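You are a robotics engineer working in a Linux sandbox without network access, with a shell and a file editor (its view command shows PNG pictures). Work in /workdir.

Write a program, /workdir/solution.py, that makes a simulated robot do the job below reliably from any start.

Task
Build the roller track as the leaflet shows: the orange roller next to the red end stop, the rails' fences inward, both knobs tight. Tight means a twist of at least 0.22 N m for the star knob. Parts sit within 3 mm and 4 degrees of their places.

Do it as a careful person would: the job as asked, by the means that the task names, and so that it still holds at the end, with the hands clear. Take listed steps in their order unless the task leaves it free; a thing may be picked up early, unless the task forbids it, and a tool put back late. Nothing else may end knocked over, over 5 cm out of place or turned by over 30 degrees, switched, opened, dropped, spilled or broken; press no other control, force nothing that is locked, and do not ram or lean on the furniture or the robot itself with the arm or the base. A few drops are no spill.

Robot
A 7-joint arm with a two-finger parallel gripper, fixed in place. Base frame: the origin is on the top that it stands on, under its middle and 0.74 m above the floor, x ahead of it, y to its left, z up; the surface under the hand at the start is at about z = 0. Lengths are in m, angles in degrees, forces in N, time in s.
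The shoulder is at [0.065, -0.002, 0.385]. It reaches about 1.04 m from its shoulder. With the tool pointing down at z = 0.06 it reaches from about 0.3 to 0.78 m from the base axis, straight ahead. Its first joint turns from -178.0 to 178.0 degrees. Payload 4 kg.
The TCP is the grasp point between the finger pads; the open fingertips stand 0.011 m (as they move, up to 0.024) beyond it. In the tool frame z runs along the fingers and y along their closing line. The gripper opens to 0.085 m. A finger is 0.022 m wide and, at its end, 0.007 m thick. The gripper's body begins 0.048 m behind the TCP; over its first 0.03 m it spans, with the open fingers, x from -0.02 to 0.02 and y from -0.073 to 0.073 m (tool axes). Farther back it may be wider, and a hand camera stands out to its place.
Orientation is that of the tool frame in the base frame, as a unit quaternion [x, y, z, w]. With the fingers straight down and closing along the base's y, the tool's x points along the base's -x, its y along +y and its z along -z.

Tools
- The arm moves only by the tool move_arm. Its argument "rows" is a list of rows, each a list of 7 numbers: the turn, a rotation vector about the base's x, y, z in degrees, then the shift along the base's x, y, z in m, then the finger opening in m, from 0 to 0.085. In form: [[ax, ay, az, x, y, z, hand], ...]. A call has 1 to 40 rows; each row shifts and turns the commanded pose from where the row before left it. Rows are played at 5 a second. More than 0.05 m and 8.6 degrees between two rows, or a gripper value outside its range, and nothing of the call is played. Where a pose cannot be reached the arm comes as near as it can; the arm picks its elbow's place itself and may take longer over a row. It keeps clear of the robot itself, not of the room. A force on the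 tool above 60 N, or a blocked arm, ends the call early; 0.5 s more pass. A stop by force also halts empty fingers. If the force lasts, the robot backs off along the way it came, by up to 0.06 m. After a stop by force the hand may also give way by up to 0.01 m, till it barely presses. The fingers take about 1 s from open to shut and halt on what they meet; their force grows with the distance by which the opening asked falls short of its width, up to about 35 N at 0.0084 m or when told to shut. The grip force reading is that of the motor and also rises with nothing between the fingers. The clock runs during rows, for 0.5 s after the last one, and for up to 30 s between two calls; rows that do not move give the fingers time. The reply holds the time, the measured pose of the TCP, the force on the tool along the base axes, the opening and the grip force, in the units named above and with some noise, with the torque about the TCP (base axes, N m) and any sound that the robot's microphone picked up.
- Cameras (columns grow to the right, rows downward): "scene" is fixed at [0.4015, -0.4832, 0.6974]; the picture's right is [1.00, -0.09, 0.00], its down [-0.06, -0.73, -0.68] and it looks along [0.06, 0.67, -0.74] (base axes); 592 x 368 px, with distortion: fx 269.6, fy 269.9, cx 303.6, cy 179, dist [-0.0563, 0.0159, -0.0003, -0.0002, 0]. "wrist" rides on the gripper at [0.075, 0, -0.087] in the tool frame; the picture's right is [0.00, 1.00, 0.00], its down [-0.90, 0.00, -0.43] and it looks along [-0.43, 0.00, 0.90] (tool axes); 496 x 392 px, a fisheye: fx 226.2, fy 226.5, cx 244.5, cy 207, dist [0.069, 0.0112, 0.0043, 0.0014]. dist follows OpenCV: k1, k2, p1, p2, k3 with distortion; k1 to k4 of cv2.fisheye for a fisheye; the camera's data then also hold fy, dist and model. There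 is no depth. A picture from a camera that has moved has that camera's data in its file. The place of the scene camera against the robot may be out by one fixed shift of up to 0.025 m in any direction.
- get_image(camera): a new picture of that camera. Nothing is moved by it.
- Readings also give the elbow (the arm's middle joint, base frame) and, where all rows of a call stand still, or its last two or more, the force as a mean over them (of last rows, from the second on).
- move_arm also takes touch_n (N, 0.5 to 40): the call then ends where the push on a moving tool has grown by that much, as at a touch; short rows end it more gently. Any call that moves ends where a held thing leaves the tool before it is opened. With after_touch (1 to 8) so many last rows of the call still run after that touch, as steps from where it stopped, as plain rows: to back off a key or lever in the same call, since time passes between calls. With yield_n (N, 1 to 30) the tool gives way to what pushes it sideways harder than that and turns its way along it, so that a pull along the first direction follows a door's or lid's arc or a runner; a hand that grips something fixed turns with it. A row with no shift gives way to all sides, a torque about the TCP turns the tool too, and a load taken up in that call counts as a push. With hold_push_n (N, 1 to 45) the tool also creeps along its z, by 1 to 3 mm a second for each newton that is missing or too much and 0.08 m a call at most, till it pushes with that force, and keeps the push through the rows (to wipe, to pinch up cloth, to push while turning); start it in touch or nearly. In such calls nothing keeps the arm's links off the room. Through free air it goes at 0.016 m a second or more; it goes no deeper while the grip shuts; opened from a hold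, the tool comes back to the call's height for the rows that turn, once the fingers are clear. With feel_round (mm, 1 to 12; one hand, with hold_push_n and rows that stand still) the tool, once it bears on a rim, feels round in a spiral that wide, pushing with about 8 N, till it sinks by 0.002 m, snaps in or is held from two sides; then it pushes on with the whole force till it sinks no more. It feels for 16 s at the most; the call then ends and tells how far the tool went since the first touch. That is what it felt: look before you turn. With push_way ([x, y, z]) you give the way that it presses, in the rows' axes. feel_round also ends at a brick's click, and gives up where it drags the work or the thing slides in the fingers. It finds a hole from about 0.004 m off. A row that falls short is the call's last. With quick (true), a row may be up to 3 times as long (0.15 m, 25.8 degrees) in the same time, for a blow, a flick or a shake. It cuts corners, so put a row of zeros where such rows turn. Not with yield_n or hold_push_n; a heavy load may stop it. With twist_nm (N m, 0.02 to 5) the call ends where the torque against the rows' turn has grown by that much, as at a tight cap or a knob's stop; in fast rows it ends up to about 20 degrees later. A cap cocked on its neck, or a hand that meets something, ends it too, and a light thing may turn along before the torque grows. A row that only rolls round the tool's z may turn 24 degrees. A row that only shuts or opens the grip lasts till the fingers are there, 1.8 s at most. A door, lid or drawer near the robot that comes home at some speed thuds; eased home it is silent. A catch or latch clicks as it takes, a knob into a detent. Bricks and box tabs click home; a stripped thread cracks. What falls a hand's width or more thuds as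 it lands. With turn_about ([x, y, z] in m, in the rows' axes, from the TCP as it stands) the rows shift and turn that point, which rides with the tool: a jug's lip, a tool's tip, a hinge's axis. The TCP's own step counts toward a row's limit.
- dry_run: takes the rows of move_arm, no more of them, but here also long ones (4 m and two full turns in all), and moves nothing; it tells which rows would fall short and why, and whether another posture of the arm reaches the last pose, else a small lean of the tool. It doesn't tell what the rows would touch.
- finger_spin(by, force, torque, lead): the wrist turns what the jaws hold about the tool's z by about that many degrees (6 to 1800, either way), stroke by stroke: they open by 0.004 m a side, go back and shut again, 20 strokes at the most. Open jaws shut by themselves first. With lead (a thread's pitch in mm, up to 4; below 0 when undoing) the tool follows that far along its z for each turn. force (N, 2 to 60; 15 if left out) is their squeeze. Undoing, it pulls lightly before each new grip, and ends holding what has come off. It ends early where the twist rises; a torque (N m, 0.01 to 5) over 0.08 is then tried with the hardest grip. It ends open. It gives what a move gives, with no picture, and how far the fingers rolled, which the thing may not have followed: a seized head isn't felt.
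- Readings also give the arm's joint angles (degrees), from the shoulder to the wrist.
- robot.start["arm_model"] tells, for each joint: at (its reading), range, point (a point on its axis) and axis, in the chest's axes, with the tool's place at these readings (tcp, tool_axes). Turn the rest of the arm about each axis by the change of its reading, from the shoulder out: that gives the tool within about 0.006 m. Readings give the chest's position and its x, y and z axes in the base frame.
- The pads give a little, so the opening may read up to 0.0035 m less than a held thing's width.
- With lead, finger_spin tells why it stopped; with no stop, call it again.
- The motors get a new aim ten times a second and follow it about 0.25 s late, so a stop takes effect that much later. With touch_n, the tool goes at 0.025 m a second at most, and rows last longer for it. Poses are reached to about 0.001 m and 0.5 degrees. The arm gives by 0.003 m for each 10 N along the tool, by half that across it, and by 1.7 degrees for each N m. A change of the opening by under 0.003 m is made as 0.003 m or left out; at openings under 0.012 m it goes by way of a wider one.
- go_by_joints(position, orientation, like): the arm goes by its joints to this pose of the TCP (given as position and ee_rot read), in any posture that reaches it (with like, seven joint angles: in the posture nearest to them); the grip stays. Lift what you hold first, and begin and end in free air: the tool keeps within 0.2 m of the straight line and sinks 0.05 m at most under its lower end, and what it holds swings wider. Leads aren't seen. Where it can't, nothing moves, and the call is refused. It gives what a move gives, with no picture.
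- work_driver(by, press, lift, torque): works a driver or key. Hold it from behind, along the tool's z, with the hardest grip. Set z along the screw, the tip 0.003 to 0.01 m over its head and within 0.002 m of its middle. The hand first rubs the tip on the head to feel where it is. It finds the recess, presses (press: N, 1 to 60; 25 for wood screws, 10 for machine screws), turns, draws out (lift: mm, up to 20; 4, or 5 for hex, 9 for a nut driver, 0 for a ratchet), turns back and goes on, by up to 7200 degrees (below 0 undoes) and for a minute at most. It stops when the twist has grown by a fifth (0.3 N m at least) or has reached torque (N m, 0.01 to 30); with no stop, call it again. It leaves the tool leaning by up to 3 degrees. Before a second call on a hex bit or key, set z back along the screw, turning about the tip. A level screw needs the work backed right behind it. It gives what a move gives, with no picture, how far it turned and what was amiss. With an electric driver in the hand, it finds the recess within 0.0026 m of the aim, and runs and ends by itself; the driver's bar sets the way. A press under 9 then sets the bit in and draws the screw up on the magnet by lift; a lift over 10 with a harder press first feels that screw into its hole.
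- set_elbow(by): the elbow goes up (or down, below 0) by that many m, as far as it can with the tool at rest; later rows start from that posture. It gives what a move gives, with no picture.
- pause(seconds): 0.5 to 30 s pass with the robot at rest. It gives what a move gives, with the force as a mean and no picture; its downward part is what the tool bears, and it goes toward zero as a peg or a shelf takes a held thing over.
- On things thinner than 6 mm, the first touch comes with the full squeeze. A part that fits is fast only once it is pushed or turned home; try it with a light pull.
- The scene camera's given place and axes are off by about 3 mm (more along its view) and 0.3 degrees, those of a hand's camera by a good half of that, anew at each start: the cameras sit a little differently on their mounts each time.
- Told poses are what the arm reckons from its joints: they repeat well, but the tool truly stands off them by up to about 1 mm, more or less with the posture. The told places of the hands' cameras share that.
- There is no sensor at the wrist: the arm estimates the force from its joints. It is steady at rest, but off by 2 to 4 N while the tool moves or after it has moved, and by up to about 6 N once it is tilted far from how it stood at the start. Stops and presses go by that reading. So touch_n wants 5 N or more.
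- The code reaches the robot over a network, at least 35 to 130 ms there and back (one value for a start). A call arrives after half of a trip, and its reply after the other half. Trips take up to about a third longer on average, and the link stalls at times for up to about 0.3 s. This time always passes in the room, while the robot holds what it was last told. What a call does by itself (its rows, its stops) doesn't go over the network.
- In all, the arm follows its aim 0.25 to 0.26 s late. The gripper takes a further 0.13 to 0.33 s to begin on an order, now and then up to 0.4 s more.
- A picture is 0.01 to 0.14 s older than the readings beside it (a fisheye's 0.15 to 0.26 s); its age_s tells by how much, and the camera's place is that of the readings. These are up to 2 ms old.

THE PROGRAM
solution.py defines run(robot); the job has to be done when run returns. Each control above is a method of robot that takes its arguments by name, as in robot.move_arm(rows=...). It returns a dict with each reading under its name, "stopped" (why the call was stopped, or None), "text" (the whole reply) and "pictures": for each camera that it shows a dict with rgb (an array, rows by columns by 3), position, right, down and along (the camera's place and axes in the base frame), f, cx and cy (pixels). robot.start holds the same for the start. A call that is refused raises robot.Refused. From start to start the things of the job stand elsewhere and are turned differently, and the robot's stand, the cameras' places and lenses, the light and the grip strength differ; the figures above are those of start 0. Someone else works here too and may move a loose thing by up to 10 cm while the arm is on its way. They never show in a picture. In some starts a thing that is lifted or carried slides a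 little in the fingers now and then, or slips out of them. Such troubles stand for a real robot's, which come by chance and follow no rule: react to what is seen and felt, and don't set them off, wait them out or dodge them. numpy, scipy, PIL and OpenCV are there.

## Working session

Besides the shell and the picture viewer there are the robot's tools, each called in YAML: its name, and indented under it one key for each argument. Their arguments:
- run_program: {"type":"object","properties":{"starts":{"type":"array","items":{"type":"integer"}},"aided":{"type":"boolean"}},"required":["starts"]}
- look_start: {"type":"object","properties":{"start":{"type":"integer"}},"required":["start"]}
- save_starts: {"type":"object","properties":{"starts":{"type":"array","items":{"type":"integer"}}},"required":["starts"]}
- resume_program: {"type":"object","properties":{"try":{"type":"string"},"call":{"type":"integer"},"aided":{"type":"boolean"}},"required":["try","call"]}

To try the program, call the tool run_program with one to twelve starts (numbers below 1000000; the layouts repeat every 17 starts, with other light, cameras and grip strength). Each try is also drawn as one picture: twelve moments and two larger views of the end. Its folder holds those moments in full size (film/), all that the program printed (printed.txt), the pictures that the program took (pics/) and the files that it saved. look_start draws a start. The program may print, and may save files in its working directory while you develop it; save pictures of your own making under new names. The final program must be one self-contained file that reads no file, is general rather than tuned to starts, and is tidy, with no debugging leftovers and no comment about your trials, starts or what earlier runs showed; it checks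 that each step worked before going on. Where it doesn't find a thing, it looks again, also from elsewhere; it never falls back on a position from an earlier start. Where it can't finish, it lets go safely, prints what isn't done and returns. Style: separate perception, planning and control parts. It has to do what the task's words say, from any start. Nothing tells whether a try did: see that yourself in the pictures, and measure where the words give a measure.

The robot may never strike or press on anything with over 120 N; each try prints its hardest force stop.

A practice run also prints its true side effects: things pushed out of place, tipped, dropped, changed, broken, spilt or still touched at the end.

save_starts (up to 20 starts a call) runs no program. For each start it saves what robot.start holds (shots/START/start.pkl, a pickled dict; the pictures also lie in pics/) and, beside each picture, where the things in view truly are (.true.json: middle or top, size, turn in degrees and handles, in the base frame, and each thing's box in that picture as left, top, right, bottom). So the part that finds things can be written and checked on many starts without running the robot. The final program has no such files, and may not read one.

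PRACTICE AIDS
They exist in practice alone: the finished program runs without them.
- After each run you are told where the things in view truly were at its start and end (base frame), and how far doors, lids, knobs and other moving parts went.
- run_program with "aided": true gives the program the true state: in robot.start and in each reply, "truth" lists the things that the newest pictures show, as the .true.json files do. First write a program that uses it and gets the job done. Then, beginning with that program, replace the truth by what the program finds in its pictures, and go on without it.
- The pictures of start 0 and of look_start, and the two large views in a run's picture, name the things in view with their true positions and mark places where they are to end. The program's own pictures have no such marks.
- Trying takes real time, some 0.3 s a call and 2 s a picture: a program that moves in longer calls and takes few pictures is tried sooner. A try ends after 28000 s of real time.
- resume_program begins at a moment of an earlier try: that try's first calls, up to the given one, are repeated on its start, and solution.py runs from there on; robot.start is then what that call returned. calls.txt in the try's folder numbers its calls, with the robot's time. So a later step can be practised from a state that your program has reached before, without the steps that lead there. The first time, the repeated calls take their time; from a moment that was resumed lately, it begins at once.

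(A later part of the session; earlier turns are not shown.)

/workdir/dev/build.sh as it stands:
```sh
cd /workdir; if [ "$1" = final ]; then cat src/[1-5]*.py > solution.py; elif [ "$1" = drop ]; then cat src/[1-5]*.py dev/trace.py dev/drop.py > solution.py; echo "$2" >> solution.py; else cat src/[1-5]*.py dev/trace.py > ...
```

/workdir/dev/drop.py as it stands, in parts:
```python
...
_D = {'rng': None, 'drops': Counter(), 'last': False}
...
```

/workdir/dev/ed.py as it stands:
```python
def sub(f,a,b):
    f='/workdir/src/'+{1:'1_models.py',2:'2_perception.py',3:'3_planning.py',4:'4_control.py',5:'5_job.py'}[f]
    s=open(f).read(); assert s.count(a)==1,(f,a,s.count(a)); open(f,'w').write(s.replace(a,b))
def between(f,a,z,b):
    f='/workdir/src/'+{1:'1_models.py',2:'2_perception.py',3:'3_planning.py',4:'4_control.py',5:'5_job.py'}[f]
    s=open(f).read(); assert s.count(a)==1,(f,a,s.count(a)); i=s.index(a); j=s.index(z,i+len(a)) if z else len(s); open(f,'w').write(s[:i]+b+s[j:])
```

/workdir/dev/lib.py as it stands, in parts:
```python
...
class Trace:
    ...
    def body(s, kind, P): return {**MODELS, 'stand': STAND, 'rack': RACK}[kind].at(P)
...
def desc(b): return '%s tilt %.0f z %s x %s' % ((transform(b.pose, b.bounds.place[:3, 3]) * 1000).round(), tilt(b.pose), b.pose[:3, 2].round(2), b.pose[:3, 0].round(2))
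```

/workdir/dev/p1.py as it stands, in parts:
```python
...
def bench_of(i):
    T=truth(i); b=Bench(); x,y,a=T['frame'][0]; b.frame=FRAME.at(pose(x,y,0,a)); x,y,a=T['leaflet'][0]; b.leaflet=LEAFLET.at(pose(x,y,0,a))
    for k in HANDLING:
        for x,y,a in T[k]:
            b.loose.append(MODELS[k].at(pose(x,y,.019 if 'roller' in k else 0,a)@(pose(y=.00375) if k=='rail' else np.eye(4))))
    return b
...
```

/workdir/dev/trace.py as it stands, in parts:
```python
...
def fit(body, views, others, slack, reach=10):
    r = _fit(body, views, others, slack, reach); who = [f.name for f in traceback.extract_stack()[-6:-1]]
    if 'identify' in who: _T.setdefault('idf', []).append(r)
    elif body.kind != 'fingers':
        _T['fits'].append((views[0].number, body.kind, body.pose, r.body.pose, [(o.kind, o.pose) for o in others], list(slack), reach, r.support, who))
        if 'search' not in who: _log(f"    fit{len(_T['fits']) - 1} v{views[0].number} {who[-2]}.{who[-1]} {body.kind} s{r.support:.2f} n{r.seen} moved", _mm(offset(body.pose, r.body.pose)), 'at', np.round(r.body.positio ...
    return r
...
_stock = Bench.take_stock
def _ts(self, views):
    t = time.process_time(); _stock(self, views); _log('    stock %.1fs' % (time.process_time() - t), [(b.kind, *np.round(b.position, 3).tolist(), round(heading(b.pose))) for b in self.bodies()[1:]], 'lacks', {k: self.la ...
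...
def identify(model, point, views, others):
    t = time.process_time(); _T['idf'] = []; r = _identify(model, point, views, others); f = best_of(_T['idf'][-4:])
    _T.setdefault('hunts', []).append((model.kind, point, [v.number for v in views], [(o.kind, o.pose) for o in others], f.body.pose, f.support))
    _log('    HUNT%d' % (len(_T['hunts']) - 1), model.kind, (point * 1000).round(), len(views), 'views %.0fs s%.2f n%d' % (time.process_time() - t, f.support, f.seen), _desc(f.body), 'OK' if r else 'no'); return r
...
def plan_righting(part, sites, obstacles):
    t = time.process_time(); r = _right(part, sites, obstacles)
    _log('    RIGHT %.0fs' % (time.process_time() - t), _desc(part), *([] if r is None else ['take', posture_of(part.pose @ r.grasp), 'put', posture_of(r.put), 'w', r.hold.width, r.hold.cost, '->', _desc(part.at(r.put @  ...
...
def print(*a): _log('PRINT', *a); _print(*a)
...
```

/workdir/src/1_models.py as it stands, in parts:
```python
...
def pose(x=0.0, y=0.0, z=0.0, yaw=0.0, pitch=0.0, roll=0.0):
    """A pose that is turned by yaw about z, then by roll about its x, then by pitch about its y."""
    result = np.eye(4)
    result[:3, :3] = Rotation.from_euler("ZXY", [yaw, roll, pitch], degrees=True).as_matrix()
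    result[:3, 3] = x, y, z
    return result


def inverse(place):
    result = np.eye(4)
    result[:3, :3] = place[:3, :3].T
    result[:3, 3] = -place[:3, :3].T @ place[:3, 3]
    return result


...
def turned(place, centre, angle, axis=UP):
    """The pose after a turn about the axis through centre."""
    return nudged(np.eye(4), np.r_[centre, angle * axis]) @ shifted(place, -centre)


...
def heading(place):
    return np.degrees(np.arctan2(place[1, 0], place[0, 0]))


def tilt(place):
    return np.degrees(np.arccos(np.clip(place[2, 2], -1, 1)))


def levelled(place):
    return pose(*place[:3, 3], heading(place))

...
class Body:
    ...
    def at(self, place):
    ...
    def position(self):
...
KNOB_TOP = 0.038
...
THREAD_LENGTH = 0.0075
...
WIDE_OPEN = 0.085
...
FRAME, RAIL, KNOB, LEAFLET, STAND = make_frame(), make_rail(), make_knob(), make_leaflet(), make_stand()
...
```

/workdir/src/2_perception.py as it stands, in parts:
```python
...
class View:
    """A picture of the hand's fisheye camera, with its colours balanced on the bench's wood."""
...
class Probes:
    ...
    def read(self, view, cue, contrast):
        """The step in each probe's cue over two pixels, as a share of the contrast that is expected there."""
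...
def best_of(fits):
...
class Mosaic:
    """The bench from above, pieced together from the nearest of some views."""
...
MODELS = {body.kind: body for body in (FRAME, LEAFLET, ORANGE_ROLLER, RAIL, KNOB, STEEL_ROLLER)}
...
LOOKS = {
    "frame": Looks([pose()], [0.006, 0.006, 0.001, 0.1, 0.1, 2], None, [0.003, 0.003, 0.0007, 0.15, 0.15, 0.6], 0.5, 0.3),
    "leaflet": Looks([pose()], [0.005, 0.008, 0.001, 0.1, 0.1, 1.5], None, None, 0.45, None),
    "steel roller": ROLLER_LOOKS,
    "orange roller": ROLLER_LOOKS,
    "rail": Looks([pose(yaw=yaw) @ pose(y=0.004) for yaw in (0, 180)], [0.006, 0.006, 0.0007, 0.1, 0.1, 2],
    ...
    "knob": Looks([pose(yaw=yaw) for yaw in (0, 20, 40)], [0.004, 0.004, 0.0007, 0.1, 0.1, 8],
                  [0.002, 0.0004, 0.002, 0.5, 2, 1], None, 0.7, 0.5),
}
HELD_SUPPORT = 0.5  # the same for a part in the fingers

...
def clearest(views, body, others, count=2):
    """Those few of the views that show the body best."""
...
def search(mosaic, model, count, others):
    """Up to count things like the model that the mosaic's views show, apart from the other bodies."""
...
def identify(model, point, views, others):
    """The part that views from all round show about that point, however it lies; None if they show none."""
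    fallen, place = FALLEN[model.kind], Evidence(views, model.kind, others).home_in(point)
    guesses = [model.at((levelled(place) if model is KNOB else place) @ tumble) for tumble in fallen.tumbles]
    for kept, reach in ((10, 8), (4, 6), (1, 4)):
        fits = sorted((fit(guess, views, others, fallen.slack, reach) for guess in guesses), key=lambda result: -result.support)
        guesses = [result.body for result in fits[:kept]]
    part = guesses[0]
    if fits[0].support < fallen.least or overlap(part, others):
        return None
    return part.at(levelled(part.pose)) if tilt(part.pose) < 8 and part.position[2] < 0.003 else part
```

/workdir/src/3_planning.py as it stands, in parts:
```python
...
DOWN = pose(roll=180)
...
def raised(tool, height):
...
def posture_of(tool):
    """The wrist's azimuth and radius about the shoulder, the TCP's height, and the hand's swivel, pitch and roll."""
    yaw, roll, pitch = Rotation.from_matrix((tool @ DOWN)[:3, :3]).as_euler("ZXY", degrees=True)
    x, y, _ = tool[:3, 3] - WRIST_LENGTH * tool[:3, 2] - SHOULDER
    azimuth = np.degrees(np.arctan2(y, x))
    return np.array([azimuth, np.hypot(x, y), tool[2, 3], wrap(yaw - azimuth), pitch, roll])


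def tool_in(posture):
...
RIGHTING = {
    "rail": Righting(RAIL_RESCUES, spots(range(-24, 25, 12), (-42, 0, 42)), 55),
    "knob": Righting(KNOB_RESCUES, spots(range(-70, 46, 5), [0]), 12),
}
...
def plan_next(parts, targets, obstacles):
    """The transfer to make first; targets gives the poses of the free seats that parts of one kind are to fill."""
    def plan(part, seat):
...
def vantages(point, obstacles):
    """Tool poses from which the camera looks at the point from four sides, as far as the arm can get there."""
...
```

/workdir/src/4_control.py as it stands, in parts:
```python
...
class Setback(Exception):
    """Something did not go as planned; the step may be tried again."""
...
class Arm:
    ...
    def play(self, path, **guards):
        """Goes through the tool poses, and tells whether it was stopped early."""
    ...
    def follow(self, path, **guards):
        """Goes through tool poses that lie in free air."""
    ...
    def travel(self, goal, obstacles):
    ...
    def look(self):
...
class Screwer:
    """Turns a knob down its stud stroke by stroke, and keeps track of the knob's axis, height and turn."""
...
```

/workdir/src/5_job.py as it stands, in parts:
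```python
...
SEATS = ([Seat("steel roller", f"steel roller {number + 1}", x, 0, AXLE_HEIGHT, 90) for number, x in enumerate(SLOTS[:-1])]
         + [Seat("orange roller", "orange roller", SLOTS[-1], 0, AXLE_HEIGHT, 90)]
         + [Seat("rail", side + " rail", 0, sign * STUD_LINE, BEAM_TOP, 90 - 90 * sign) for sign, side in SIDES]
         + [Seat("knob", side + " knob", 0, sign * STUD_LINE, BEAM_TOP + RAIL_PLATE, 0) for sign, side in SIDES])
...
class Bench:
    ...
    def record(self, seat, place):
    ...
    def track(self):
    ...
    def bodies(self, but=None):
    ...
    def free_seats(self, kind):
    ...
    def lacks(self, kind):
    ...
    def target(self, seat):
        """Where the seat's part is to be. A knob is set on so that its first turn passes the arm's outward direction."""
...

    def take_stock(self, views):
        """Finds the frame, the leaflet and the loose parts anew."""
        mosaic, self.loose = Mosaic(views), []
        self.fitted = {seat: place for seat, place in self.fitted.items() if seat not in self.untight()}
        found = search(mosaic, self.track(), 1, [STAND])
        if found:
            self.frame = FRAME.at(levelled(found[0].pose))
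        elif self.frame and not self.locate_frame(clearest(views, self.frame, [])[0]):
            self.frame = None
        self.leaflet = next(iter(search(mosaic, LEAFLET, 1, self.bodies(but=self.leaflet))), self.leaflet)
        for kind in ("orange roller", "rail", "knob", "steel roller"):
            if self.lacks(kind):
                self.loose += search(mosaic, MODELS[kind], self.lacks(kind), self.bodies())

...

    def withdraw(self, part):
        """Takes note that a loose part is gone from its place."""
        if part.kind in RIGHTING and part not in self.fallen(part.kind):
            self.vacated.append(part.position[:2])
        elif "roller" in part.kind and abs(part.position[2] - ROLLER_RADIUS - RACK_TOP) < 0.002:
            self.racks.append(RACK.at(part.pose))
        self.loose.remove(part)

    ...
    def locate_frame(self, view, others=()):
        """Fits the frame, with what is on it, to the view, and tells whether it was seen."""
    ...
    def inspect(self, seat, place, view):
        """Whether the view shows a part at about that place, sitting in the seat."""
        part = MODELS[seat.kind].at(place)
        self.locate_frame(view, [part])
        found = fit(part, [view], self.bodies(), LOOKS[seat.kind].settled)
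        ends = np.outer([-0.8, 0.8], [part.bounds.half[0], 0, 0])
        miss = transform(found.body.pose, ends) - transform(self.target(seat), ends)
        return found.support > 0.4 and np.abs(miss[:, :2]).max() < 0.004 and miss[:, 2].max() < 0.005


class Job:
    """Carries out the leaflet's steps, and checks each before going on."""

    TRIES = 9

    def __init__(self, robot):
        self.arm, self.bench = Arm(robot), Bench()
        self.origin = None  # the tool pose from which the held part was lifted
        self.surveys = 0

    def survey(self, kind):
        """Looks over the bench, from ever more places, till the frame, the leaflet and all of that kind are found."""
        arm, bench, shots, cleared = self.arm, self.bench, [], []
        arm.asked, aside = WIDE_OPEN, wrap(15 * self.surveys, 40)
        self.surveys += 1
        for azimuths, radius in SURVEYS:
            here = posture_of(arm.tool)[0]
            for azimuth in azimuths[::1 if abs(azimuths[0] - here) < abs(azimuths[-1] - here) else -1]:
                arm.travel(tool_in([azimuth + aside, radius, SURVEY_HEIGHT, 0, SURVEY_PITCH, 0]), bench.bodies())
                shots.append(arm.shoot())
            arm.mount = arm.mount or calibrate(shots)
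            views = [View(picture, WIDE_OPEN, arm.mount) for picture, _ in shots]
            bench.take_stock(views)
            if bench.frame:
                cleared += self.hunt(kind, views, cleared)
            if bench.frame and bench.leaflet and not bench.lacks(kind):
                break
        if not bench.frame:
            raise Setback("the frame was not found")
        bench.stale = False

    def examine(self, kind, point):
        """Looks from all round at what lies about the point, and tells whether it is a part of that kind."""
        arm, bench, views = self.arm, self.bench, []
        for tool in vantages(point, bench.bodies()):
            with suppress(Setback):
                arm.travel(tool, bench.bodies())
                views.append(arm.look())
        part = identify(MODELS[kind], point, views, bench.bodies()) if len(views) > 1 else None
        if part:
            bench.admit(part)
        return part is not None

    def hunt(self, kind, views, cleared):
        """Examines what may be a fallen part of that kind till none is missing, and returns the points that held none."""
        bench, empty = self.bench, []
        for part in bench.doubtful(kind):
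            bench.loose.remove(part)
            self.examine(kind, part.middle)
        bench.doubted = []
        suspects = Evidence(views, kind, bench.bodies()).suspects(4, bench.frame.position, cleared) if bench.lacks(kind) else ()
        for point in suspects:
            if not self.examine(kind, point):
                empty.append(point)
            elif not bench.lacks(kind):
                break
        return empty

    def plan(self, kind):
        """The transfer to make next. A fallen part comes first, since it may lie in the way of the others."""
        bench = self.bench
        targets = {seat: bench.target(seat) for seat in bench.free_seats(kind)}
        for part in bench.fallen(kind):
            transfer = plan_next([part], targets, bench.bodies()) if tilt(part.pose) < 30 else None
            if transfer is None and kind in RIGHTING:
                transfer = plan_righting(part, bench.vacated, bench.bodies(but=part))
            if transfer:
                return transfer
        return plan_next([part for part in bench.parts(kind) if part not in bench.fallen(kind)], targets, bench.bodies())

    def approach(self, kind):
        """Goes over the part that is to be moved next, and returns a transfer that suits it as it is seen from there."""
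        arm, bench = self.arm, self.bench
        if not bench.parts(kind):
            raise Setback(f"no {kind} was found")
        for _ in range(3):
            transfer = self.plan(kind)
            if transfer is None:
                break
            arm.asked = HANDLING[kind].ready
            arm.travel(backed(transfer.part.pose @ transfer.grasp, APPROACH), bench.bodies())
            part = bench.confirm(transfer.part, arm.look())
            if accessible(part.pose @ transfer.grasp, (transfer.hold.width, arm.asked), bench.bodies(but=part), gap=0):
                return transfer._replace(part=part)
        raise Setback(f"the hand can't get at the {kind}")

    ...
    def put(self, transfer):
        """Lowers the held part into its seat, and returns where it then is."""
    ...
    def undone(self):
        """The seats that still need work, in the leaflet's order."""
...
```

View /workdir/m1.png

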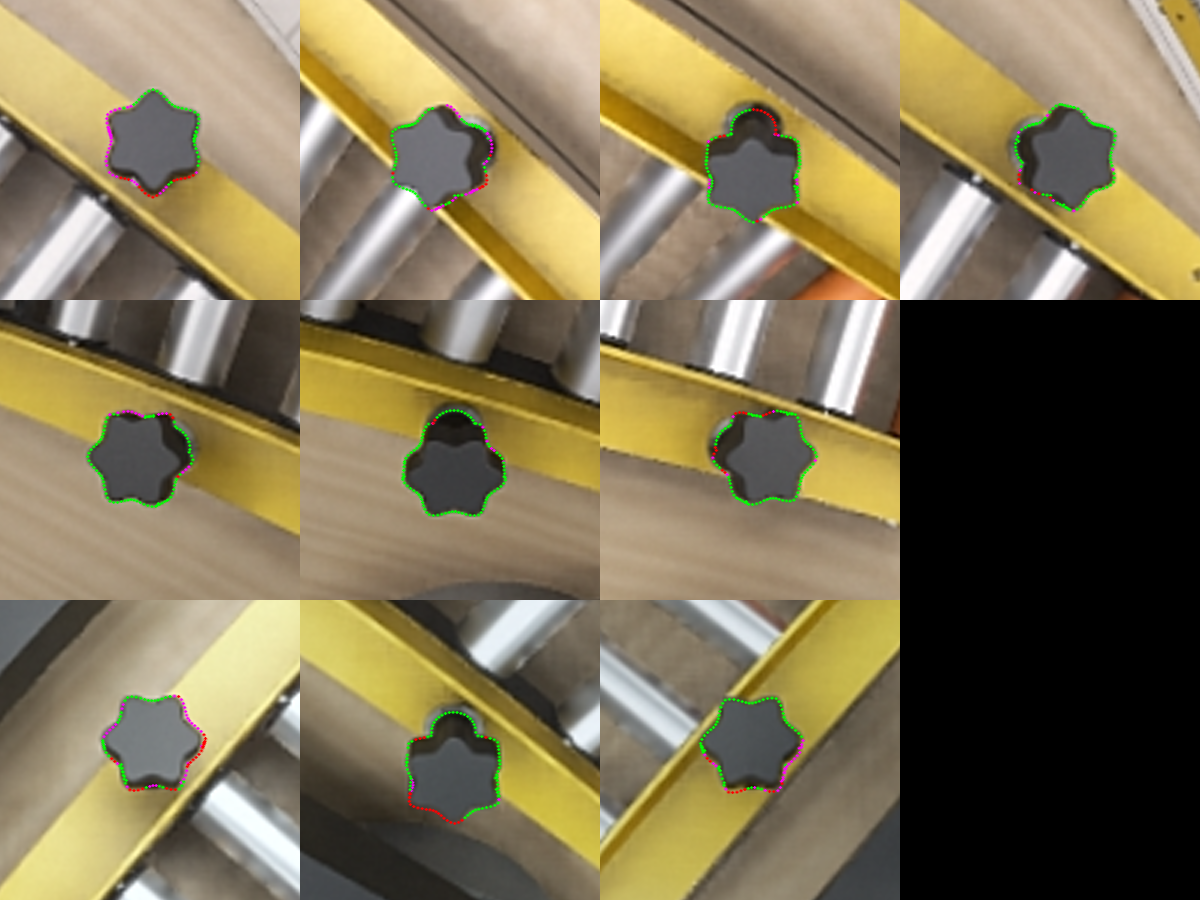

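```bash
cd /workdir; cp -r src old/src_024; cat > /tmp/e.py <<'EOF'
exec(open('/workdir/dev/ed.py').read())
between(5,'    def take_stock(self, views):','    def withdraw(self, part):','''    def find_frame(self, mosaic):
        """Finds the frame anew, wherever it stands."""
        found = search(mosaic, self.track(), 1, [STAND])
        if found:
            self.frame = FRAME.at(levelled(found[0].pose))
        elif self.frame and not self.locate_frame(clearest(mosaic.views, self.frame, [])[0]):
            self.frame = None

    def take_stock(self, mosaic):
        """Finds the leaflet and the loose parts anew."""
        self.loose = []
        self.leaflet = next(iter(search(mosaic, LEAFLET, 1, self.bodies(but=self.leaflet))), self.leaflet)
        for kind in ("orange roller", "rail", "knob", "steel roller"):
            if self.lacks(kind):
                self.loose += search(mosaic, MODELS[kind], self.lacks(kind), self.bodies())

''')
sub(5,'''

class Job:''','''
    def inspect_stud(self, seat, views):
        """Takes note of whether the views show a knob on the seat's stud, and of how it is turned."""
        height = self.fitted.pop(seat, pose(z=seat.z + THREAD_LENGTH))[2, 3]
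        self.locate_frame(clearest(views, self.frame, [])[0], [KNOB.at(self.target(seat))])
        guesses = [KNOB.at(self.frame.pose @ pose(seat.x, seat.y, height) @ lie) for lie in LOOKS["knob"].lies]
        found = best_of(fit(guess, views, self.bodies(), LOOKS["knob"].settled) for guess in guesses)
        if found.support > SEATED_SUPPORT:
            self.record(seat, pose(*found.body.position[:2], guesses[0].position[2], heading(found.body.pose)))


class Job:''')
sub(5,'found.support > 0.4 and np.abs','found.support > SEATED_SUPPORT and np.abs')
sub(2,'HELD_SUPPORT = 0.5  # the same for a part in the fingers','HELD_SUPPORT, SEATED_SUPPORT = 0.5, 0.4  # the same for a part in the fingers, and for one in its seat')
sub(2,'[0.002, 0.0004, 0.002, 0.5, 2, 1], None, 0.7, 0.5),','[0.002, 0.0004, 0.002, 0.5, 2, 1], [0.003, 0.003, 0.004, 0.1, 0.1, 8], 0.7, 0.5),')
sub(2,'part.at(levelled(part.pose)) if tilt','part.at(pose(*part.position[:2], 0, heading(part.pose))) if tilt')
sub(5,'''            views = [View(picture, WIDE_OPEN, arm.mount) for picture, _ in shots]
            bench.take_stock(views)
            if bench.frame:
                cleared += self.hunt(kind, views, cleared)
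''','''            mosaic = Mosaic([View(picture, WIDE_OPEN, arm.mount) for picture, _ in shots])
            bench.find_frame(mosaic)
            if bench.frame and kind == "knob":
                self.examine_studs()
            bench.take_stock(mosaic)
            if bench.frame:
                cleared += self.hunt(kind, mosaic.views, cleared)
''')
between(5,'    def examine(self, kind, point):','    def hunt(','''    def look_round(self, point):
        """Views of the point from as many sides as the arm gets to."""
        views = []
        for tool in vantages(point, self.bench.bodies()):
            with suppress(Setback):
                self.arm.travel(tool, self.bench.bodies())
                views.append(self.arm.look())
        return views

    def examine_studs(self):
        """Looks closely at each stud that has no tight knob yet."""
        for seat in self.undone():
            views = self.look_round(raised(self.bench.target(seat), KNOB_TOP)[:3, 3])
            if views:
                self.bench.inspect_stud(seat, views)

    def examine(self, kind, point):
        """Looks closely at what lies about the point, and tells whether it is a part of that kind."""
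        views = self.look_round(point)
        part = identify(MODELS[kind], point, views, self.bench.bodies()) if len(views) > 1 else None
        if part:
            self.bench.loose.append(part)
        return part is not None

''')
between(5,'    def plan(self, kind):','    def approach(','''    def plan(self, kind):
        """The transfer to make next. A part that can't go straight to a seat is first laid on the bench anew.

        A fallen part comes first, since it may lie in the way of the others.
        """
        bench, fallen = self.bench, self.bench.fallen(kind)
        targets = {seat: bench.target(seat) for seat in bench.free_seats(kind)}
        for parts in [[part] for part in fallen] + [[part for part in bench.parts(kind) if part not in fallen]]:
            transfer = plan_next([part for part in parts if tilt(part.pose) < 30], targets, bench.bodies())
            for part in parts if kind in RIGHTING else ():
                transfer = transfer or plan_righting(part, bench.vacated, bench.bodies(but=part))
            if transfer:
                return transfer
        return None

''')
EOF
python3 /tmp/e.py
sed -i 's/def _ts(self, views):/def _ts(self, views):/' dev/trace.py
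cat > dev/p3.py <<'EOF'
exec(open('dev/p1.py').read().split("if __name__")[0])
class A: pass
for i in range(17):
  for first in (0,1):
   for seat in SEATS[5:7]:
    b=bench_of(i)
    for s in SEATS[:5]: b.fitted[s]=pose(s.x,s.y,s.z,s.yaw); b.loose.remove(b.parts(s.kind)[0])
    b.withdraw(b.parts('rail')[first]); b.fitted[seat]=pose(seat.x,seat.y,seat.z,seat.yaw)
    j=Job.__new__(Job); j.bench=b; t0=time.time(); out=[]
    for n in range(4):
        tr=j.plan('rail')
        if tr is None: out.append('NONE'); break
        if tr.seat: out.append('ok'); break
        new=tr.part.at(tr.put@inverse(tr.grasp)); out.append('relay '+desc(new)); b.withdraw(tr.part); b.loose.append(new.at(pose(*new.position[:2],0,heading(new.pose))))
    if out!=['ok']: print(i,first,seat.name,'%.0fs'%(time.time()-t0),out,flush=True)
EOF
time python3 dev/p3.py
```

```text
11 1 left rail 5s ['relay [ 417. -199.   13.] tilt 0 z [0. 0. 1.] x [-0.87  0.49  0.  ]', 'ok']
16 1 left rail 2s ['relay [ 320. -141.   13.] tilt 0 z [ 0. -0.  1.] x [-1.   -0.02  0.  ]', 'ok']/workdir/src/3_planning.py:207: UserWarning: Gimbal lock detected. Setting third angle to zero since it is not possible to uniquely determine all angles.
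  options = [(max(strain(place @ pose(yaw=twist) @ tool) for twist in twists), index) for index, tool in enumerate(tools)]

real	0m57.060s
user	0m39.617s
sys	0m17.325s
```

```bash
cd /workdir; cat > /tmp/e.py <<'EOF'
exec(open('/workdir/dev/ed.py').read())
sub(3,'''    yaw, roll, pitch = Rotation.from_matrix((tool @ DOWN)[:3, :3]).as_euler("ZXY", degrees=True)
''','''    yaw, pitch = np.degrees(np.arctan2([tool[0, 1], -tool[2, 0]], [-tool[1, 1], -tool[2, 2]]))
    roll = np.degrees(np.arcsin(np.clip(-tool[2, 1], -1, 1)))
''')
EOF
python3 /tmp/e.py
python3 - <<'EOF'
exec(open('/workdir/dev/lib.py').read())
r=np.random.default_rng(0)
for _ in range(4):
    p=np.r_[r.uniform(-170,170),r.uniform(.3,.6),r.uniform(0,.3),r.uniform(-170,170),r.uniform(-80,80,2)]; print(np.abs(posture_of(tool_in(p))-p).max())
EOF
cat > dev/stud.py <<'EOF'

_DROP_MAX, _TIGHTEN, _TIME = {}, True, 2500
_S = Counter()
_start_knob = start_knob
def start_knob(arm, goal, doubt):
    _S['start'] += 1
    if _S['start'] == 1 + _D['rng'].integers(1):
        arm.follow([raised(goal, 0.019)]); print('DROP on stud'); arm.asked = 0.045; arm.play([arm.aim] * 3)
    return _start_knob(arm, goal, doubt)
_recentre = Screwer.recentre
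def _rc(self):
    _S['rc'] += 1
    if _S['rc'] == _S.setdefault('when', 2 * int(_D['rng'].integers(3, 18)) + 1): print('FAULT stroke'); raise Setback("the fingers did not shut on the knob")
    _recentre(self)
Screwer.recentre = _rc
EOF
sh dev/build.sh drop "$(cat dev/stud.py)"
```

```text
2.842170943040401e-14
7.105427357601002e-14
7.105427357601002e-15
1.0658141036401503e-14
2031 solution.py
```

run_program:
  starts: [4,6,15,5]
  aided: true

```text
start 4: the program ran to its end; ended at 921 s after 448 calls; force stops 0; side effects: none; picture: runs/025_start4/film.png
truly, at the start (base frame, m): steel roller middle [0.33, 0.737, 0.019], turned -90.0 degrees; steel roller middle [0.33, 0.513, 0.019], turned -90.0 degrees; steel roller middle [0.33, 0.625, 0.019], turned -90.0 degrees; steel roller middle [0.33, 0.569, 0.019], turned -90.0 degrees; brake roller middle [0.33, 0.681, 0.019], turned -90.0 degrees; guide rail middle [0.329, 0.087, 0.013], turned -8.0 degrees; guide rail middle [0.354, -0.044, 0.013], turned 15.0 degrees; star knob middle [0.151, -0.095, 0.02], turned -124.0 degrees; star knob middle [0.283, -0.14, 0.02], turned -111.0 degrees; track frame middle [0.33, 0.3, 0.039], turned -90.0 degrees
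truly, at the end (base frame, m): steel roller middle [0.33, 0.737, 0.019], turned -90.0 degrees; steel roller middle [0.33, 0.513, 0.019], turned -90.0 degrees; steel roller middle [0.33, 0.625, 0.019], turned -90.0 degrees; steel roller middle [0.33, 0.569, 0.019], turned -90.0 degrees; brake roller middle [0.33, 0.681, 0.019], turned -90.0 degrees; guide rail middle [0.23, 0.299, 0.059], turned 90.0 degrees; guide rail middle [0.428, 0.3, 0.059], turned -90.0 degrees; star knob middle [0.433, 0.3, 0.068], turned 93.0 degrees; star knob middle [0.227, 0.3, 0.068], turned -4.0 degrees; track frame middle [0.33, 0.3, 0.039], turned -90.0 degrees; leaflet middle [0.631, 0.32, 0.133], turned -105.0 degrees
DROP on stud
Setback: the knob does not sit in the fingers as it should
FAULT stroke
Setback: the fingers did not shut on the knob
The roller track is built.

start 6: the program ran to its end; ended at 836 s after 433 calls; force stops 0; side effects: none; picture: runs/025_start6/film.png
truly, at the start (base frame, m): steel roller middle [0.33, 0.337, 0.019], turned -90.0 degrees; steel roller middle [0.33, 0.113, 0.019], turned -90.0 degrees; steel roller middle [0.33, 0.225, 0.019], turned -90.0 degrees; steel roller middle [0.33, 0.169, 0.019], turned -90.0 degrees; brake roller middle [0.33, 0.281, 0.019], turned -90.0 degrees; guide rail middle [0.357, -0.313, 0.013], turned 9.0 degrees; guide rail middle [0.314, -0.392, 0.013], turned 0.0 degrees; star knob middle [0.215, -0.563, 0.02], turned -128.0 degrees; star knob middle [0.359, -0.48, 0.02], turned -173.0 degrees; leaflet middle [0.645, -0.202, 0.133], turned -86.0 degrees; track frame middle [0.33, -0.1, 0.039], turned -90.0 degrees
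truly, at the end (base frame, m): steel roller middle [0.33, 0.337, 0.019], turned -90.0 degrees; steel roller middle [0.33, 0.113, 0.019], turned -90.0 degrees; steel roller middle [0.33, 0.225, 0.019], turned -90.0 degrees; steel roller middle [0.33, 0.169, 0.019], turned -90.0 degrees; brake roller middle [0.33, 0.281, 0.019], turned -90.0 degrees; guide rail middle [0.428, -0.1, 0.059], turned -90.0 degrees; guide rail middle [0.231, -0.1, 0.059], turned 90.0 degrees; star knob middle [0.227, -0.1, 0.068], turned -102.0 degrees; star knob middle [0.433, -0.1, 0.068], turned -145.0 degrees; track frame middle [0.33, -0.1, 0.039], turned -90.0 degrees; leaflet middle [0.645, -0.202, 0.133], turned -86.0 degrees
DROP on stud
Setback: the knob does not sit in the fingers as it should
FAULT stroke
Setback: the fingers did not shut on the knob
The roller track is built.

start 15: the program ran to its end; ended at 969 s after 465 calls; force stops 0; side effects: none; picture: runs/025_start15/film.png
truly, at the start (base frame, m): steel roller middle [0.613, 0.146, 0.019], turned -135.0 degrees; steel roller middle [0.455, -0.012, 0.019], turned -135.0 degrees; steel roller middle [0.534, 0.067, 0.019], turned -135.0 degrees; steel roller middle [0.494, 0.028, 0.019], turned -135.0 degrees; brake roller middle [0.573, 0.107, 0.019], turned -135.0 degrees; guide rail middle [0.13, -0.305, 0.013], turned -43.0 degrees; guide rail middle [0.031, -0.32, 0.013], turned -55.0 degrees; star knob middle [-0.104, -0.353, 0.02], turned 168.0 degrees; star knob middle [0.095, -0.617, 0.02], turned -117.0 degrees; leaflet middle [0.453, -0.462, 0.133], turned -134.0 degrees; track frame middle [0.304, -0.163, 0.039], turned -135.0 degrees
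truly, at the end (base frame, m): steel roller middle [0.613, 0.146, 0.019], turned -135.0 degrees; steel roller middle [0.455, -0.012, 0.019], turned -135.0 degrees; steel roller middle [0.534, 0.067, 0.019], turned -135.0 degrees; steel roller middle [0.494, 0.028, 0.019], turned -135.0 degrees; brake roller middle [0.573, 0.107, 0.019], turned -135.0 degrees; guide rail middle [0.373, -0.233, 0.059], turned -136.0 degrees; guide rail middle [0.235, -0.091, 0.059], turned 44.0 degrees; star knob middle [0.376, -0.236, 0.068], turned -111.0 degrees; star knob middle [0.232, -0.088, 0.068], turned -43.0 degrees; track frame middle [0.304, -0.162, 0.039], turned -136.0 degrees; leaflet middle [0.453, -0.462, 0.133], turned -134.0 degrees
Setback: the rail is not where it was seen
DROP on stud
Setback: the knob does not sit in the fingers as it should
FAULT stroke
Setback: the fingers did not shut on the knob
The roller track is built.

start 5: the program ran to its end; ended at 613 s after 264 calls; force stops 0; side effects: none; picture: runs/025_start5/film.png
truly, at the start (base frame, m): steel roller middle [0.28, 0.537, 0.019], turned -90.0 degrees; steel roller middle [0.28, 0.313, 0.019], turned -90.0 degrees; steel roller middle [0.28, 0.425, 0.019], turned -90.0 degrees; steel roller middle [0.28, 0.369, 0.019], turned -90.0 degrees; brake roller middle [0.28, 0.481, 0.019], turned -90.0 degrees; guide rail middle [0.283, -0.136, 0.013], turned -7.0 degrees; guide rail middle [0.28, -0.225, 0.013], turned 4.0 degrees; star knob middle [0.248, -0.332, 0.02], turned -22.0 degrees; star knob middle [0.392, -0.349, 0.02], turned 40.0 degrees; leaflet middle [0.553, 0.183, 0.133], turned -94.0 degrees; track frame middle [0.28, 0.1, 0.039], turned -90.0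 degrees
truly, at the end (base frame, m): steel roller middle [0.28, 0.537, 0.019], turned -90.0 degrees; steel roller middle [0.28, 0.313, 0.019], turned -90.0 degrees; steel roller middle [0.28, 0.425, 0.019], turned -90.0 degrees; steel roller middle [0.28, 0.369, 0.019], turned -90.0 degrees; brake roller middle [0.28, 0.481, 0.019], turned -90.0 degrees; guide rail middle [0.379, 0.1, 0.059], turned -90.0 degrees; guide rail middle [0.181, 0.1, 0.059], turned 90.0 degrees; star knob middle [0.383, 0.1, 0.068], turned 68.0 degrees; star knob middle [0.178, 0.131, 0.065], turned -179.0 degrees; track frame middle [0.28, 0.1, 0.039], turned -90.0 degrees; leaflet middle [0.553, 0.183, 0.133], turned -94.0 degrees
DROP on stud
Setback: the knob does not sit in the fingers as it should
FAULT stroke
Setback: the fingers did not shut on the knob
Setback: the hand can't get at the knob
Not done: right knob not fitted
```

```bash
cd /workdir; grep -n "HUNT\|RIGHT\|PRINT\|inspect_stud" runs/025_start5/trace.txt | cut -c1-220; grep -n "inspect_stud\|PRINT" runs/025_start4/trace.txt | cut -c1-200
```

```text
73:PRINT DROP on stud
87:PRINT Setback: the knob does not sit in the fingers as it should
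107:    fit57 v29 inspect_stud.locate_frame frame s0.77 n566 moved [ 0.97  0.83 -0.12  0.17 -0.01 -0.03] at [281.5 100.7  -0.1] -90.0
119:    fit61 v30 inspect_stud.locate_frame frame s0.71 n544 moved [-0.74 -0.93 -0.1  -0.06 -0.02  0.06] at [280.6 101.4  -0.1] -90.0
130:    HUNT0 knob [180. 133.  83.] 3 views 25s s0.61 n310 [179. 131.  66.] tilt 88 z [-0.04  1.    0.03] x [-0.44  0.01 -0.9 ] OK
131:    RIGHT 2s [179. 131.  66.] tilt 88 z [-0.04  1.    0.03] x [-0.44  0.01 -0.9 ]
176:PRINT FAULT stroke
177:PRINT Setback: the fingers did not shut on the knob
197:    fit113 v47 inspect_stud.locate_frame frame s0.80 n541 moved [ 1.41  1.05 -0.05  0.18  0.02  0.01] at [281.8 100.7  -0. ] -90.0
209:    fit117 v48 inspect_stud.locate_frame frame s0.77 n539 moved [-0.9  -1.04 -0.27 -0.06  0.02  0.03] at [280.8 101.6  -0.3] -90.0
220:    HUNT1 knob [171. 130.  74.] 3 views 25s s0.61 n303 [179. 131.  66.] tilt 89 z [-0.04  1.    0.02] x [-0.42  0.   -0.91] OK
270:    RIGHT 2s [179. 131.  66.] tilt 89 z [-0.04  1.    0.02] x [-0.42  0.   -0.91]
271:PRINT Setback: the hand can't get at the knob
274:PRINT Not done: right knob not fitted
75:PRINT DROP on stud
89:PRINT Setback: the knob does not sit in the fingers as it should
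111:    fit62 v30 inspect_stud.locate_frame frame s0.82 n525 moved [-0.6  -1.3   1.06  0.16  0.16  0.05] at [327.8 302.1   1.1] -90.0
123:    fit66 v33 inspect_stud.locate_frame frame s0.80 n493 moved [-0.09  1.22  0.11 -0.36  0.17 -0.28] at [329.  302.2   0.1] -90.3
170:    fit110 v47 inspect_stud.locate_frame frame s0.83 n618 moved [-0.09  0.3   1.64 -0.1   0.06 -0.04] at [328.5 301.5   1.6] -90.1
182:    fit114 v52 inspect_stud.locate_frame frame s0.81 n493 moved [-0.58  0.55 -0.03 -0.34  0.19 -0.21] at [329.1 302.1  -0. ] -90.3
231:    fit166 v66 inspect_stud.locate_frame frame s0.83 n617 moved [ 0.08  0.58  1.49 -0.1   0.07 -0.18] at [328.6 301.3   1.5] -90.1
243:    fit170 v71 inspect_stud.locate_frame frame s0.83 n492 moved [-0.69  0.51 -0.05 -0.35  0.18 -0.22] at [329.1 302.   -0.1] -90.3
374:PRINT FAULT stroke
375:PRINT Setback: the fingers did not shut on the knob
396:    fit203 v86 inspect_stud.locate_frame frame s0.82 n482 moved [-0.61  0.75  0.28 -0.36  0.17 -0.31] at [328.9 302.5   0.3] -90.3
450:PRINT The roller track is built.
```

View /workdir/runs/025_start5/film.png

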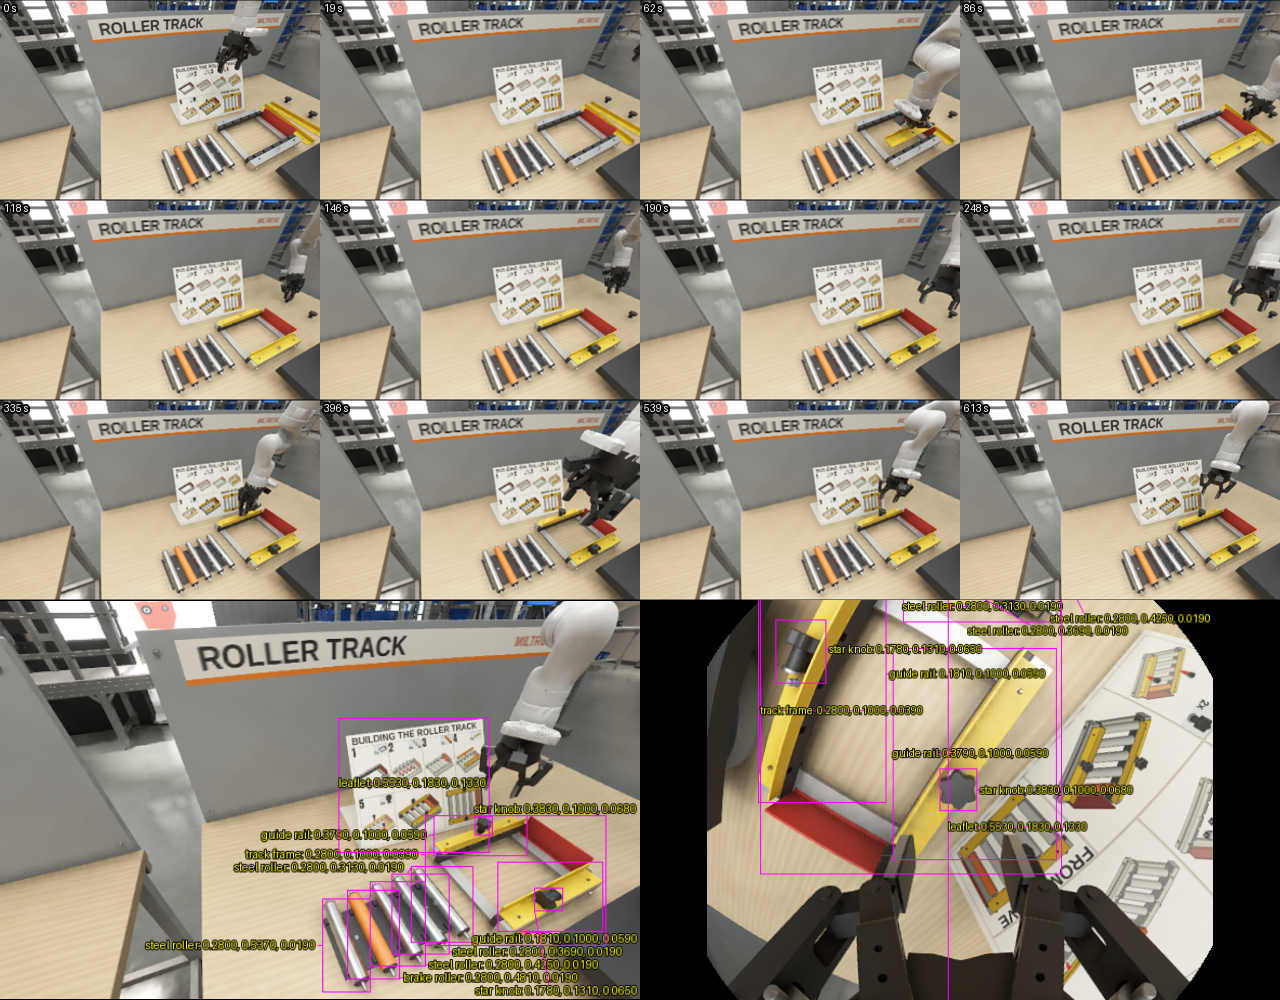

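```bash
cd /workdir; for s in 4 6 15; do echo == $s; grep -n "HUNT\|RIGHT\|PRINT\|genexpr> knob" runs/025_start$s/trace.txt | cut -c1-170 | awk '!/genexpr/ || !/ s0\.[0-3]/'; done
```

```text
== 4
75:PRINT DROP on stud
89:PRINT Setback: the knob does not sit in the fingers as it should
136:    HUNT0 knob [186. 231.  16.] 4 views 32s s0.88 n368 [185. 232.  20.] tilt 180 z [ 0. -0. -1.] x [ 0.81 -0.58  0.  ] OK
137:    RIGHT 5s [185. 232.  20.] tilt 180 z [ 0. -0. -1.] x [ 0.81 -0.58  0.  ] take [ 68.04   0.25   0.03 106.31   5.22   0.16] put [-50.5    0.4    0.03 132.69 -65.   
195:    HUNT1 knob [358. -28.  33.] 4 views 19s s0.80 n440 [353. -32.  17.] tilt 92 z [ 0.15  0.99 -0.04] x [-0.5   0.04 -0.87] OK
196:    RIGHT 3s [353. -32.  17.] tilt 92 z [ 0.15  0.99 -0.04] x [-0.5   0.04 -0.87] take [18.31  0.33  0.04 62.81 22.17 -0.09] put [-45.7    0.3    0.04 124.33 -70.    
374:PRINT FAULT stroke
375:PRINT Setback: the fingers did not shut on the knob
397:    fit204 v84 best_of.<genexpr> knob s0.68 n395 moved [ 1.45  1.57 -0.75 -0.01  0.    8.46] at [432.4 300.6  51.8] -81.8
398:    fit205 v84 best_of.<genexpr> knob s0.68 n398 moved [  1.92   0.99  -0.75  -0.01   0.   -11.62] at [432.4 300.6  51.8] -81.9
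450:PRINT The roller track is built.
== 6
86:PRINT DROP on stud
100:PRINT Setback: the knob does not sit in the fingers as it should
144:    HUNT0 knob [ 240. -109.   88.] 3 views 25s s0.87 n298 [ 236. -108.   75.] tilt 33 z [ 0.4  -0.38  0.84] x [ 0.88 -0.12 -0.47] OK
145:    RIGHT 4s [ 236. -108.   75.] tilt 33 z [ 0.4  -0.38  0.84] x [ 0.88 -0.12 -0.47] take [-34.62   0.26   0.1   -7.85   8.26   0.72] put [-56.78   0.33   0.05   0.  
238:PRINT FAULT stroke
239:PRINT Setback: the fingers did not shut on the knob
260:    fit120 v60 best_of.<genexpr> knob s0.80 n305 moved [-0.53 -1.02 -1.28  0.01 -0.   -0.55] at [227.3 -99.2  53. ] -90.6
443:PRINT The roller track is built.
== 15
20:PRINT Setback: the rail is not where it was seen
45:    HUNT0 rail [  13. -273.   81.] 4 views 19s s0.81 n1400 [ -25. -262.   10.] tilt 0 z [-0.01 -0.    1.  ] x [ 0.56 -0.83 -0.  ] OK
108:PRINT DROP on stud
122:PRINT Setback: the knob does not sit in the fingers as it should
165:    HUNT1 knob [ 244. -102.   87.] 3 views 24s s0.78 n276 [241. -96.  74.] tilt 36 z [ 0.51 -0.31  0.8 ] x [ 0.82 -0.11 -0.56] OK
166:    RIGHT 5s [241. -96.  74.] tilt 36 z [ 0.51 -0.31  0.8 ] x [ 0.82 -0.11 -0.56] take [-23.69   0.28   0.1  -16.19  11.    -6.22] put [-86.77   0.48   0.05   0.   -2
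249:PRINT FAULT stroke
250:PRINT Setback: the fingers did not shut on the knob
273:    fit159 v70 best_of.<genexpr> knob s0.82 n299 moved [  0.88  -0.79   0.51  -0.01  -0.   -11.61] at [231.4 -88.3  54.8] -146.5
275:    fit161 v70 best_of.<genexpr> knob s0.82 n308 moved [ 0.19 -1.16  0.54 -0.01  0.    8.  ] at [231.5 -88.3  54.8] -86.9
470:PRINT The roller track is built.
```

```bash
cd /workdir; for s in 5 6 15; do echo == $s; grep -n "genexpr> knob" runs/025_start$s/trace.txt | awk '{print $6}' | tr '\n' ' '; echo; done; python3 - <<'EOF'
import re,glob
src=''.join(open(f).read() for f in sorted(glob.glob('/workdir/src/[1-5]*.py')))
for tone in ("dark","pale","metal","yellow","orange","red","bare","covered","dull","trim","slate","not slate","grey","paper","ground"):
    print(tone, src.count('"%s"'%tone), end='; ')
print()
names=set(re.findall(r'^(?:def|class) (\w+)',src,re.M))|set(re.findall(r'^    def (\w+)',src,re.M))|set(re.findall(r'\b([A-Z][A-Z_]{2,})\b',src))
print([n for n in names if len(re.findall(r'\b'+n+r'\b',src))<2])
print([(i+1,len(l)) for i,l in enumerate(src.split('\n')) if len(l)>130])
EOF
python3 -m pyflakes solution.py 2>/dev/null | head
```

```text
== 5
s0.07 s0.08 s0.08 s0.07 s0.07 s0.09 s0.08 s0.11 s0.07 s0.73 s0.31 s0.73 
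== 6
s0.22 s0.22 s0.11 s0.04 s0.04 s0.05 s0.10 s0.05 s0.07 s0.08 s0.08 s0.07 s0.80 s0.32 s0.34 s0.05 s0.04 s0.04 
== 15
s0.22 s0.12 s0.16 s0.07 s0.07 s0.08 s0.11 s0.08 s0.10 s0.06 s0.08 s0.07 s0.82 s0.30 s0.82 s0.08 s0.09 s0.10 
dark 12; pale 3; metal 3; yellow 8; orange 5; red 5; bare 6; covered 3; dull 2; trim 2; slate 3; not slate 3; grey 3; paper 2; ground 2; 
['ZXY', 'BORDER_REPLICATE', 'INTER_NEAREST', 'INTER_LINEAR']
[(346, 137), (743, 137), (831, 134), (942, 136), (1134, 132), (1135, 139), (1140, 143), (1143, 131), (1146, 135), (1197, 133), (1248, 137), (1249, 139), (1259, 132)]
```

```bash
cd /workdir; awk 'length>120{print FILENAME":"FNR": "$0}' src/[1-5]*.py | cut -c5-
```

```text
1_models.py:256:             result[near] = np.min([solid.distance(transform(inverse(solid.place), local)) for solid in self.solids], axis=0)
1_models.py:312:         solids += [Rod(0.0025, (BEAM_TOP, 0.053), "steel", place=pose(x, sign * STUD_LINE)) for x in (-PIN_SPAN, PIN_SPAN)]
1_models.py:319:     A rail hides a beam and its slots, so its own edges and those of the stud, the pins and the rollers are followed instead.
1_models.py:346:     solids += [Box((x * 0.044, x * 0.057), (y * 0.012, y * 0.02), (-ROLLER_RADIUS, -0.006), "unknown") for x in (-1, 1) for y in (-1, 1)]
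1_models.py:402:               Box((-0.015, 0.015), (-0.015, 0.015), (-0.032, -0.001), "unknown", place=pose(0.075, 0, -0.087, pitch=-25.5)),
1_models.py:422:         square = (np.abs(points[:, 0]) < self.half[0] - 0.003) | (points[:, 2] < self.half[2] - 0.003) | (directions[:, 1] > 0)
1_models.py:430:     return Body("fingers", [Pad((-0.0101, 0.0093), (sign * pad, sign * (pad + 0.007)), (tip - 0.0375, tip), "dark", traced="all")
2_perception.py:84:         pixels = self.centre + self.focal * unit(local[..., :2]) * (angle * np.polyval(self.lens, angle ** 2))[..., None]
2_perception.py:135:         levels = sum(view.sample(view.cues, line + side * beside) for side in (-1, 0, 1))[np.arange(len(cue)), :, cue] / 3
2_perception.py:307:                 low, high = np.clip((view.eye[:2] + [[-1.5], [1.5]] * view.eye[2:] - self.corner) / self.CELL, 0, self.shape).astype(int)
2_perception.py:314:                 source[patch][better], pixels[patch][better], nearest[patch][better] = index, found[better], distance[better]
2_perception.py:346:                 where = np.clip(cells[:, None] + np.rint((points - anchor) @ turn.T / self.CELL).astype(int), 0, self.shape - 1)
2_perception.py:367:     "frame": Looks([pose()], [0.006, 0.006, 0.001, 0.1, 0.1, 2], None, [0.003, 0.003, 0.0007, 0.15, 0.15, 0.6], 0.5, 0.3),
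2_perception.py:395:     return sorted(views, key=lambda view: -share_in_sight(view, body, others) ** 2 / np.linalg.norm(body.position - view.eye))[:count]
2_perception.py:459:                    [pose(yaw=yaw, roll=roll) @ pose(y=0.007, z=-0.008) for yaw in (0, 180) for roll in range(0, 360, 30)],
2_perception.py:463:                     for pitch, step in ((0, 360), (45, 60), (88, 30), (135, 60), (180, 360)) for yaw in range(0, 360, step)],
2_perception.py:482:         blind = np.isin(material, [RANK[name] for name in self.fallen.alike]) | np.isfinite(cast(printed, view.eye, rays)[0])
2_perception.py:495:             tally += found[..., :2] * (inside & (np.linalg.norm(points - view.eye, axis=-1) < found[..., 2] + 0.01))[..., None]
2_perception.py:506:             trials = np.vstack([best, np.repeat(best, 25, axis=0) + random.normal(size=(500, 5)) * scatter * [0.01, 0.01, 0.008, 4, 4]])
2_perception.py:510:         """Points about which the part may lie, the likeliest first. It is likelier near the hub, and not at cleared points."""
2_perception.py:534:         fits = sorted((fit(guess, views, others, fallen.slack, reach) for guess in guesses), key=lambda result: -result.support)
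2_perception.py:539:     return part.at(pose(*part.position[:2], 0, heading(part.pose))) if tilt(part.pose) < 8 and part.position[2] < 0.003 else part
3_planning.py:83:     return min([swept[:, 2].min() - FLOOR] + [body.distance(swept).min() - BERTH.get(body.kind, 0) for body in obstacles])
3_planning.py:100:         room = clearance([raised(drawn[-1], height) for height in np.arange(0.02, 0.14, 0.015)], load_points(load), obstacles)
3_planning.py:116:     """Tool poses that rise, swing round the shoulder and sink to the goal, as low as is well clear; None if no way is free.
3_planning.py:158:                       for way in (1, -1) for roll in sorted(range(-27, 28, 3), key=abs)], 2 * ROLLER_RADIUS, cost + 2000 * abs(x))
3_planning.py:159:                 for x in (0, -0.035, 0.035) for depth, cost in ((0.010, 0), (0.006, 6), (0.003, 20)) for pitch in range(-25, 26, 5)]
3_planning.py:160: RAIL_HOLDS = [Hold([pinch([x, FENCE_LINE, FENCE_TOP - 0.005], RAIL_PLATE, depth_for(0.0095, pitch), yaw, pitch)], RAIL_PLATE, 600 * abs(x))
3_planning.py:165: RAIL_RESCUES = [Hold([pose(x, y, z, roll=roll) @ pinch([0, 0, 0], RAIL_PLATE, depth_for(0.0095, pitch), yaw, pitch)], RAIL_PLATE, 600 * abs(x))
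3_planning.py:168: KNOB_RESCUES = [Hold([pinch([0, 0, KNOB_TOP - 0.006], width, depth, first + yaw, pitch) for yaw in range(0, 360, 60)], width, cost)
3_planning.py:171: KNOB_RESCUES += [Hold([pinch([0, 0, 0.001], 2 * WASHER_RADIUS, 0.009, yaw, pitch) for yaw in range(0, 360, 20)], 2 * WASHER_RADIUS, 45)
3_planning.py:203:     return all(in_reach(each, 0.01 - gap) for each in tools) and all(clearance([each], points, obstacles) > gap for each in tools)
3_planning.py:208:     options = [(max(strain(place @ pose(yaw=twist) @ tool) for twist in twists), index) for index, tool in enumerate(tools)]
3_planning.py:210:         if cost < limit and all(accessible(place @ pose(yaw=twist) @ tools[index], widths, obstacles) for twist in twists):
3_planning.py:222:             putting, put = easiest(hold.tools, target, twists, (hold.width, handling.release), obstacles, limit - hold.cost - taking)
3_planning.py:249:     """What it costs to let go of a part that is posed so on the bench: it should settle upright, or else on its side."""
3_planning.py:257:     """The transfer to one of those sites on the bench that leaves a fallen part most nearly upright; None if there is none."""
3_planning.py:273:             for put in sorted(filter(modest, puts), key=lambda put: strain(put) - 30 * (put @ inverse(grasp))[:2, 2] @ unit(put[:2, 3])):
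3_planning.py:274:                 if strain(put) < np.inf and clearance([raised(put, 0.03)], load, obstacles) > 0.025 and accessible(put, widths, obstacles):
3_planning.py:284:         free = (tool for tool in tools if modest(tool) and clearance([tool], moving_points(WIDE_OPEN, None), obstacles) > ROUTE_GAP)
3_planning.py:297:         runs, count = ndimage.label([in_reach(tool, 0.003) and clearance([tool], points, obstacles) > GRIP_GAP for tool in tools])
4_control.py:91:         self.state = self.call("go_by_joints", position=plain[:3, 3].tolist(), like=[float(azimuth), 15, 0, 100, 0, 65, 0],
4_control.py:99:         route = plan_route(self.tool, goal, self.state["joint angles"][6], max(self.opening, self.asked), self.load, obstacles)
4_control.py:137:     """Lowers the rail over its stud, felt for within doubt mm, and onto its pins, and tells whether it lies on the beam."""
4_control.py:209:                 if prised and np.mean(self.twists[-2:]) > self.PRISING_TWIST or np.mean(self.twists[-3:]) > self.TIGHT_TWIST:
5_job.py:9: SEATS = ([Seat("steel roller", f"steel roller {number + 1}", x, 0, AXLE_HEIGHT, 90) for number, x in enumerate(SLOTS[:-1])]
5_job.py:61:         """Where the seat's part is to be. A knob is set on so that its first turn passes the arm's outward direction."""
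5_job.py:91:         parts = [part for part in self.parts(kind) if tilt(part.pose) > 3 or part.middle[2] - part.bounds.half[2] > 0.004]
5_job.py:95:         return [part for part in self.parts(kind) if any(np.linalg.norm(part.middle - point) < 0.02 for point in self.doubted)]
5_job.py:195:         """Examines what may be a fallen part of that kind till none is missing, and returns the points that held none."""
5_job.py:201:         suspects = Evidence(views, kind, bench.bodies()).suspects(4, bench.frame.position, cleared) if bench.lacks(kind) else ()
5_job.py:225:         """Goes over the part that is to be moved next, and returns a transfer that suits it as it is seen from there."""
```

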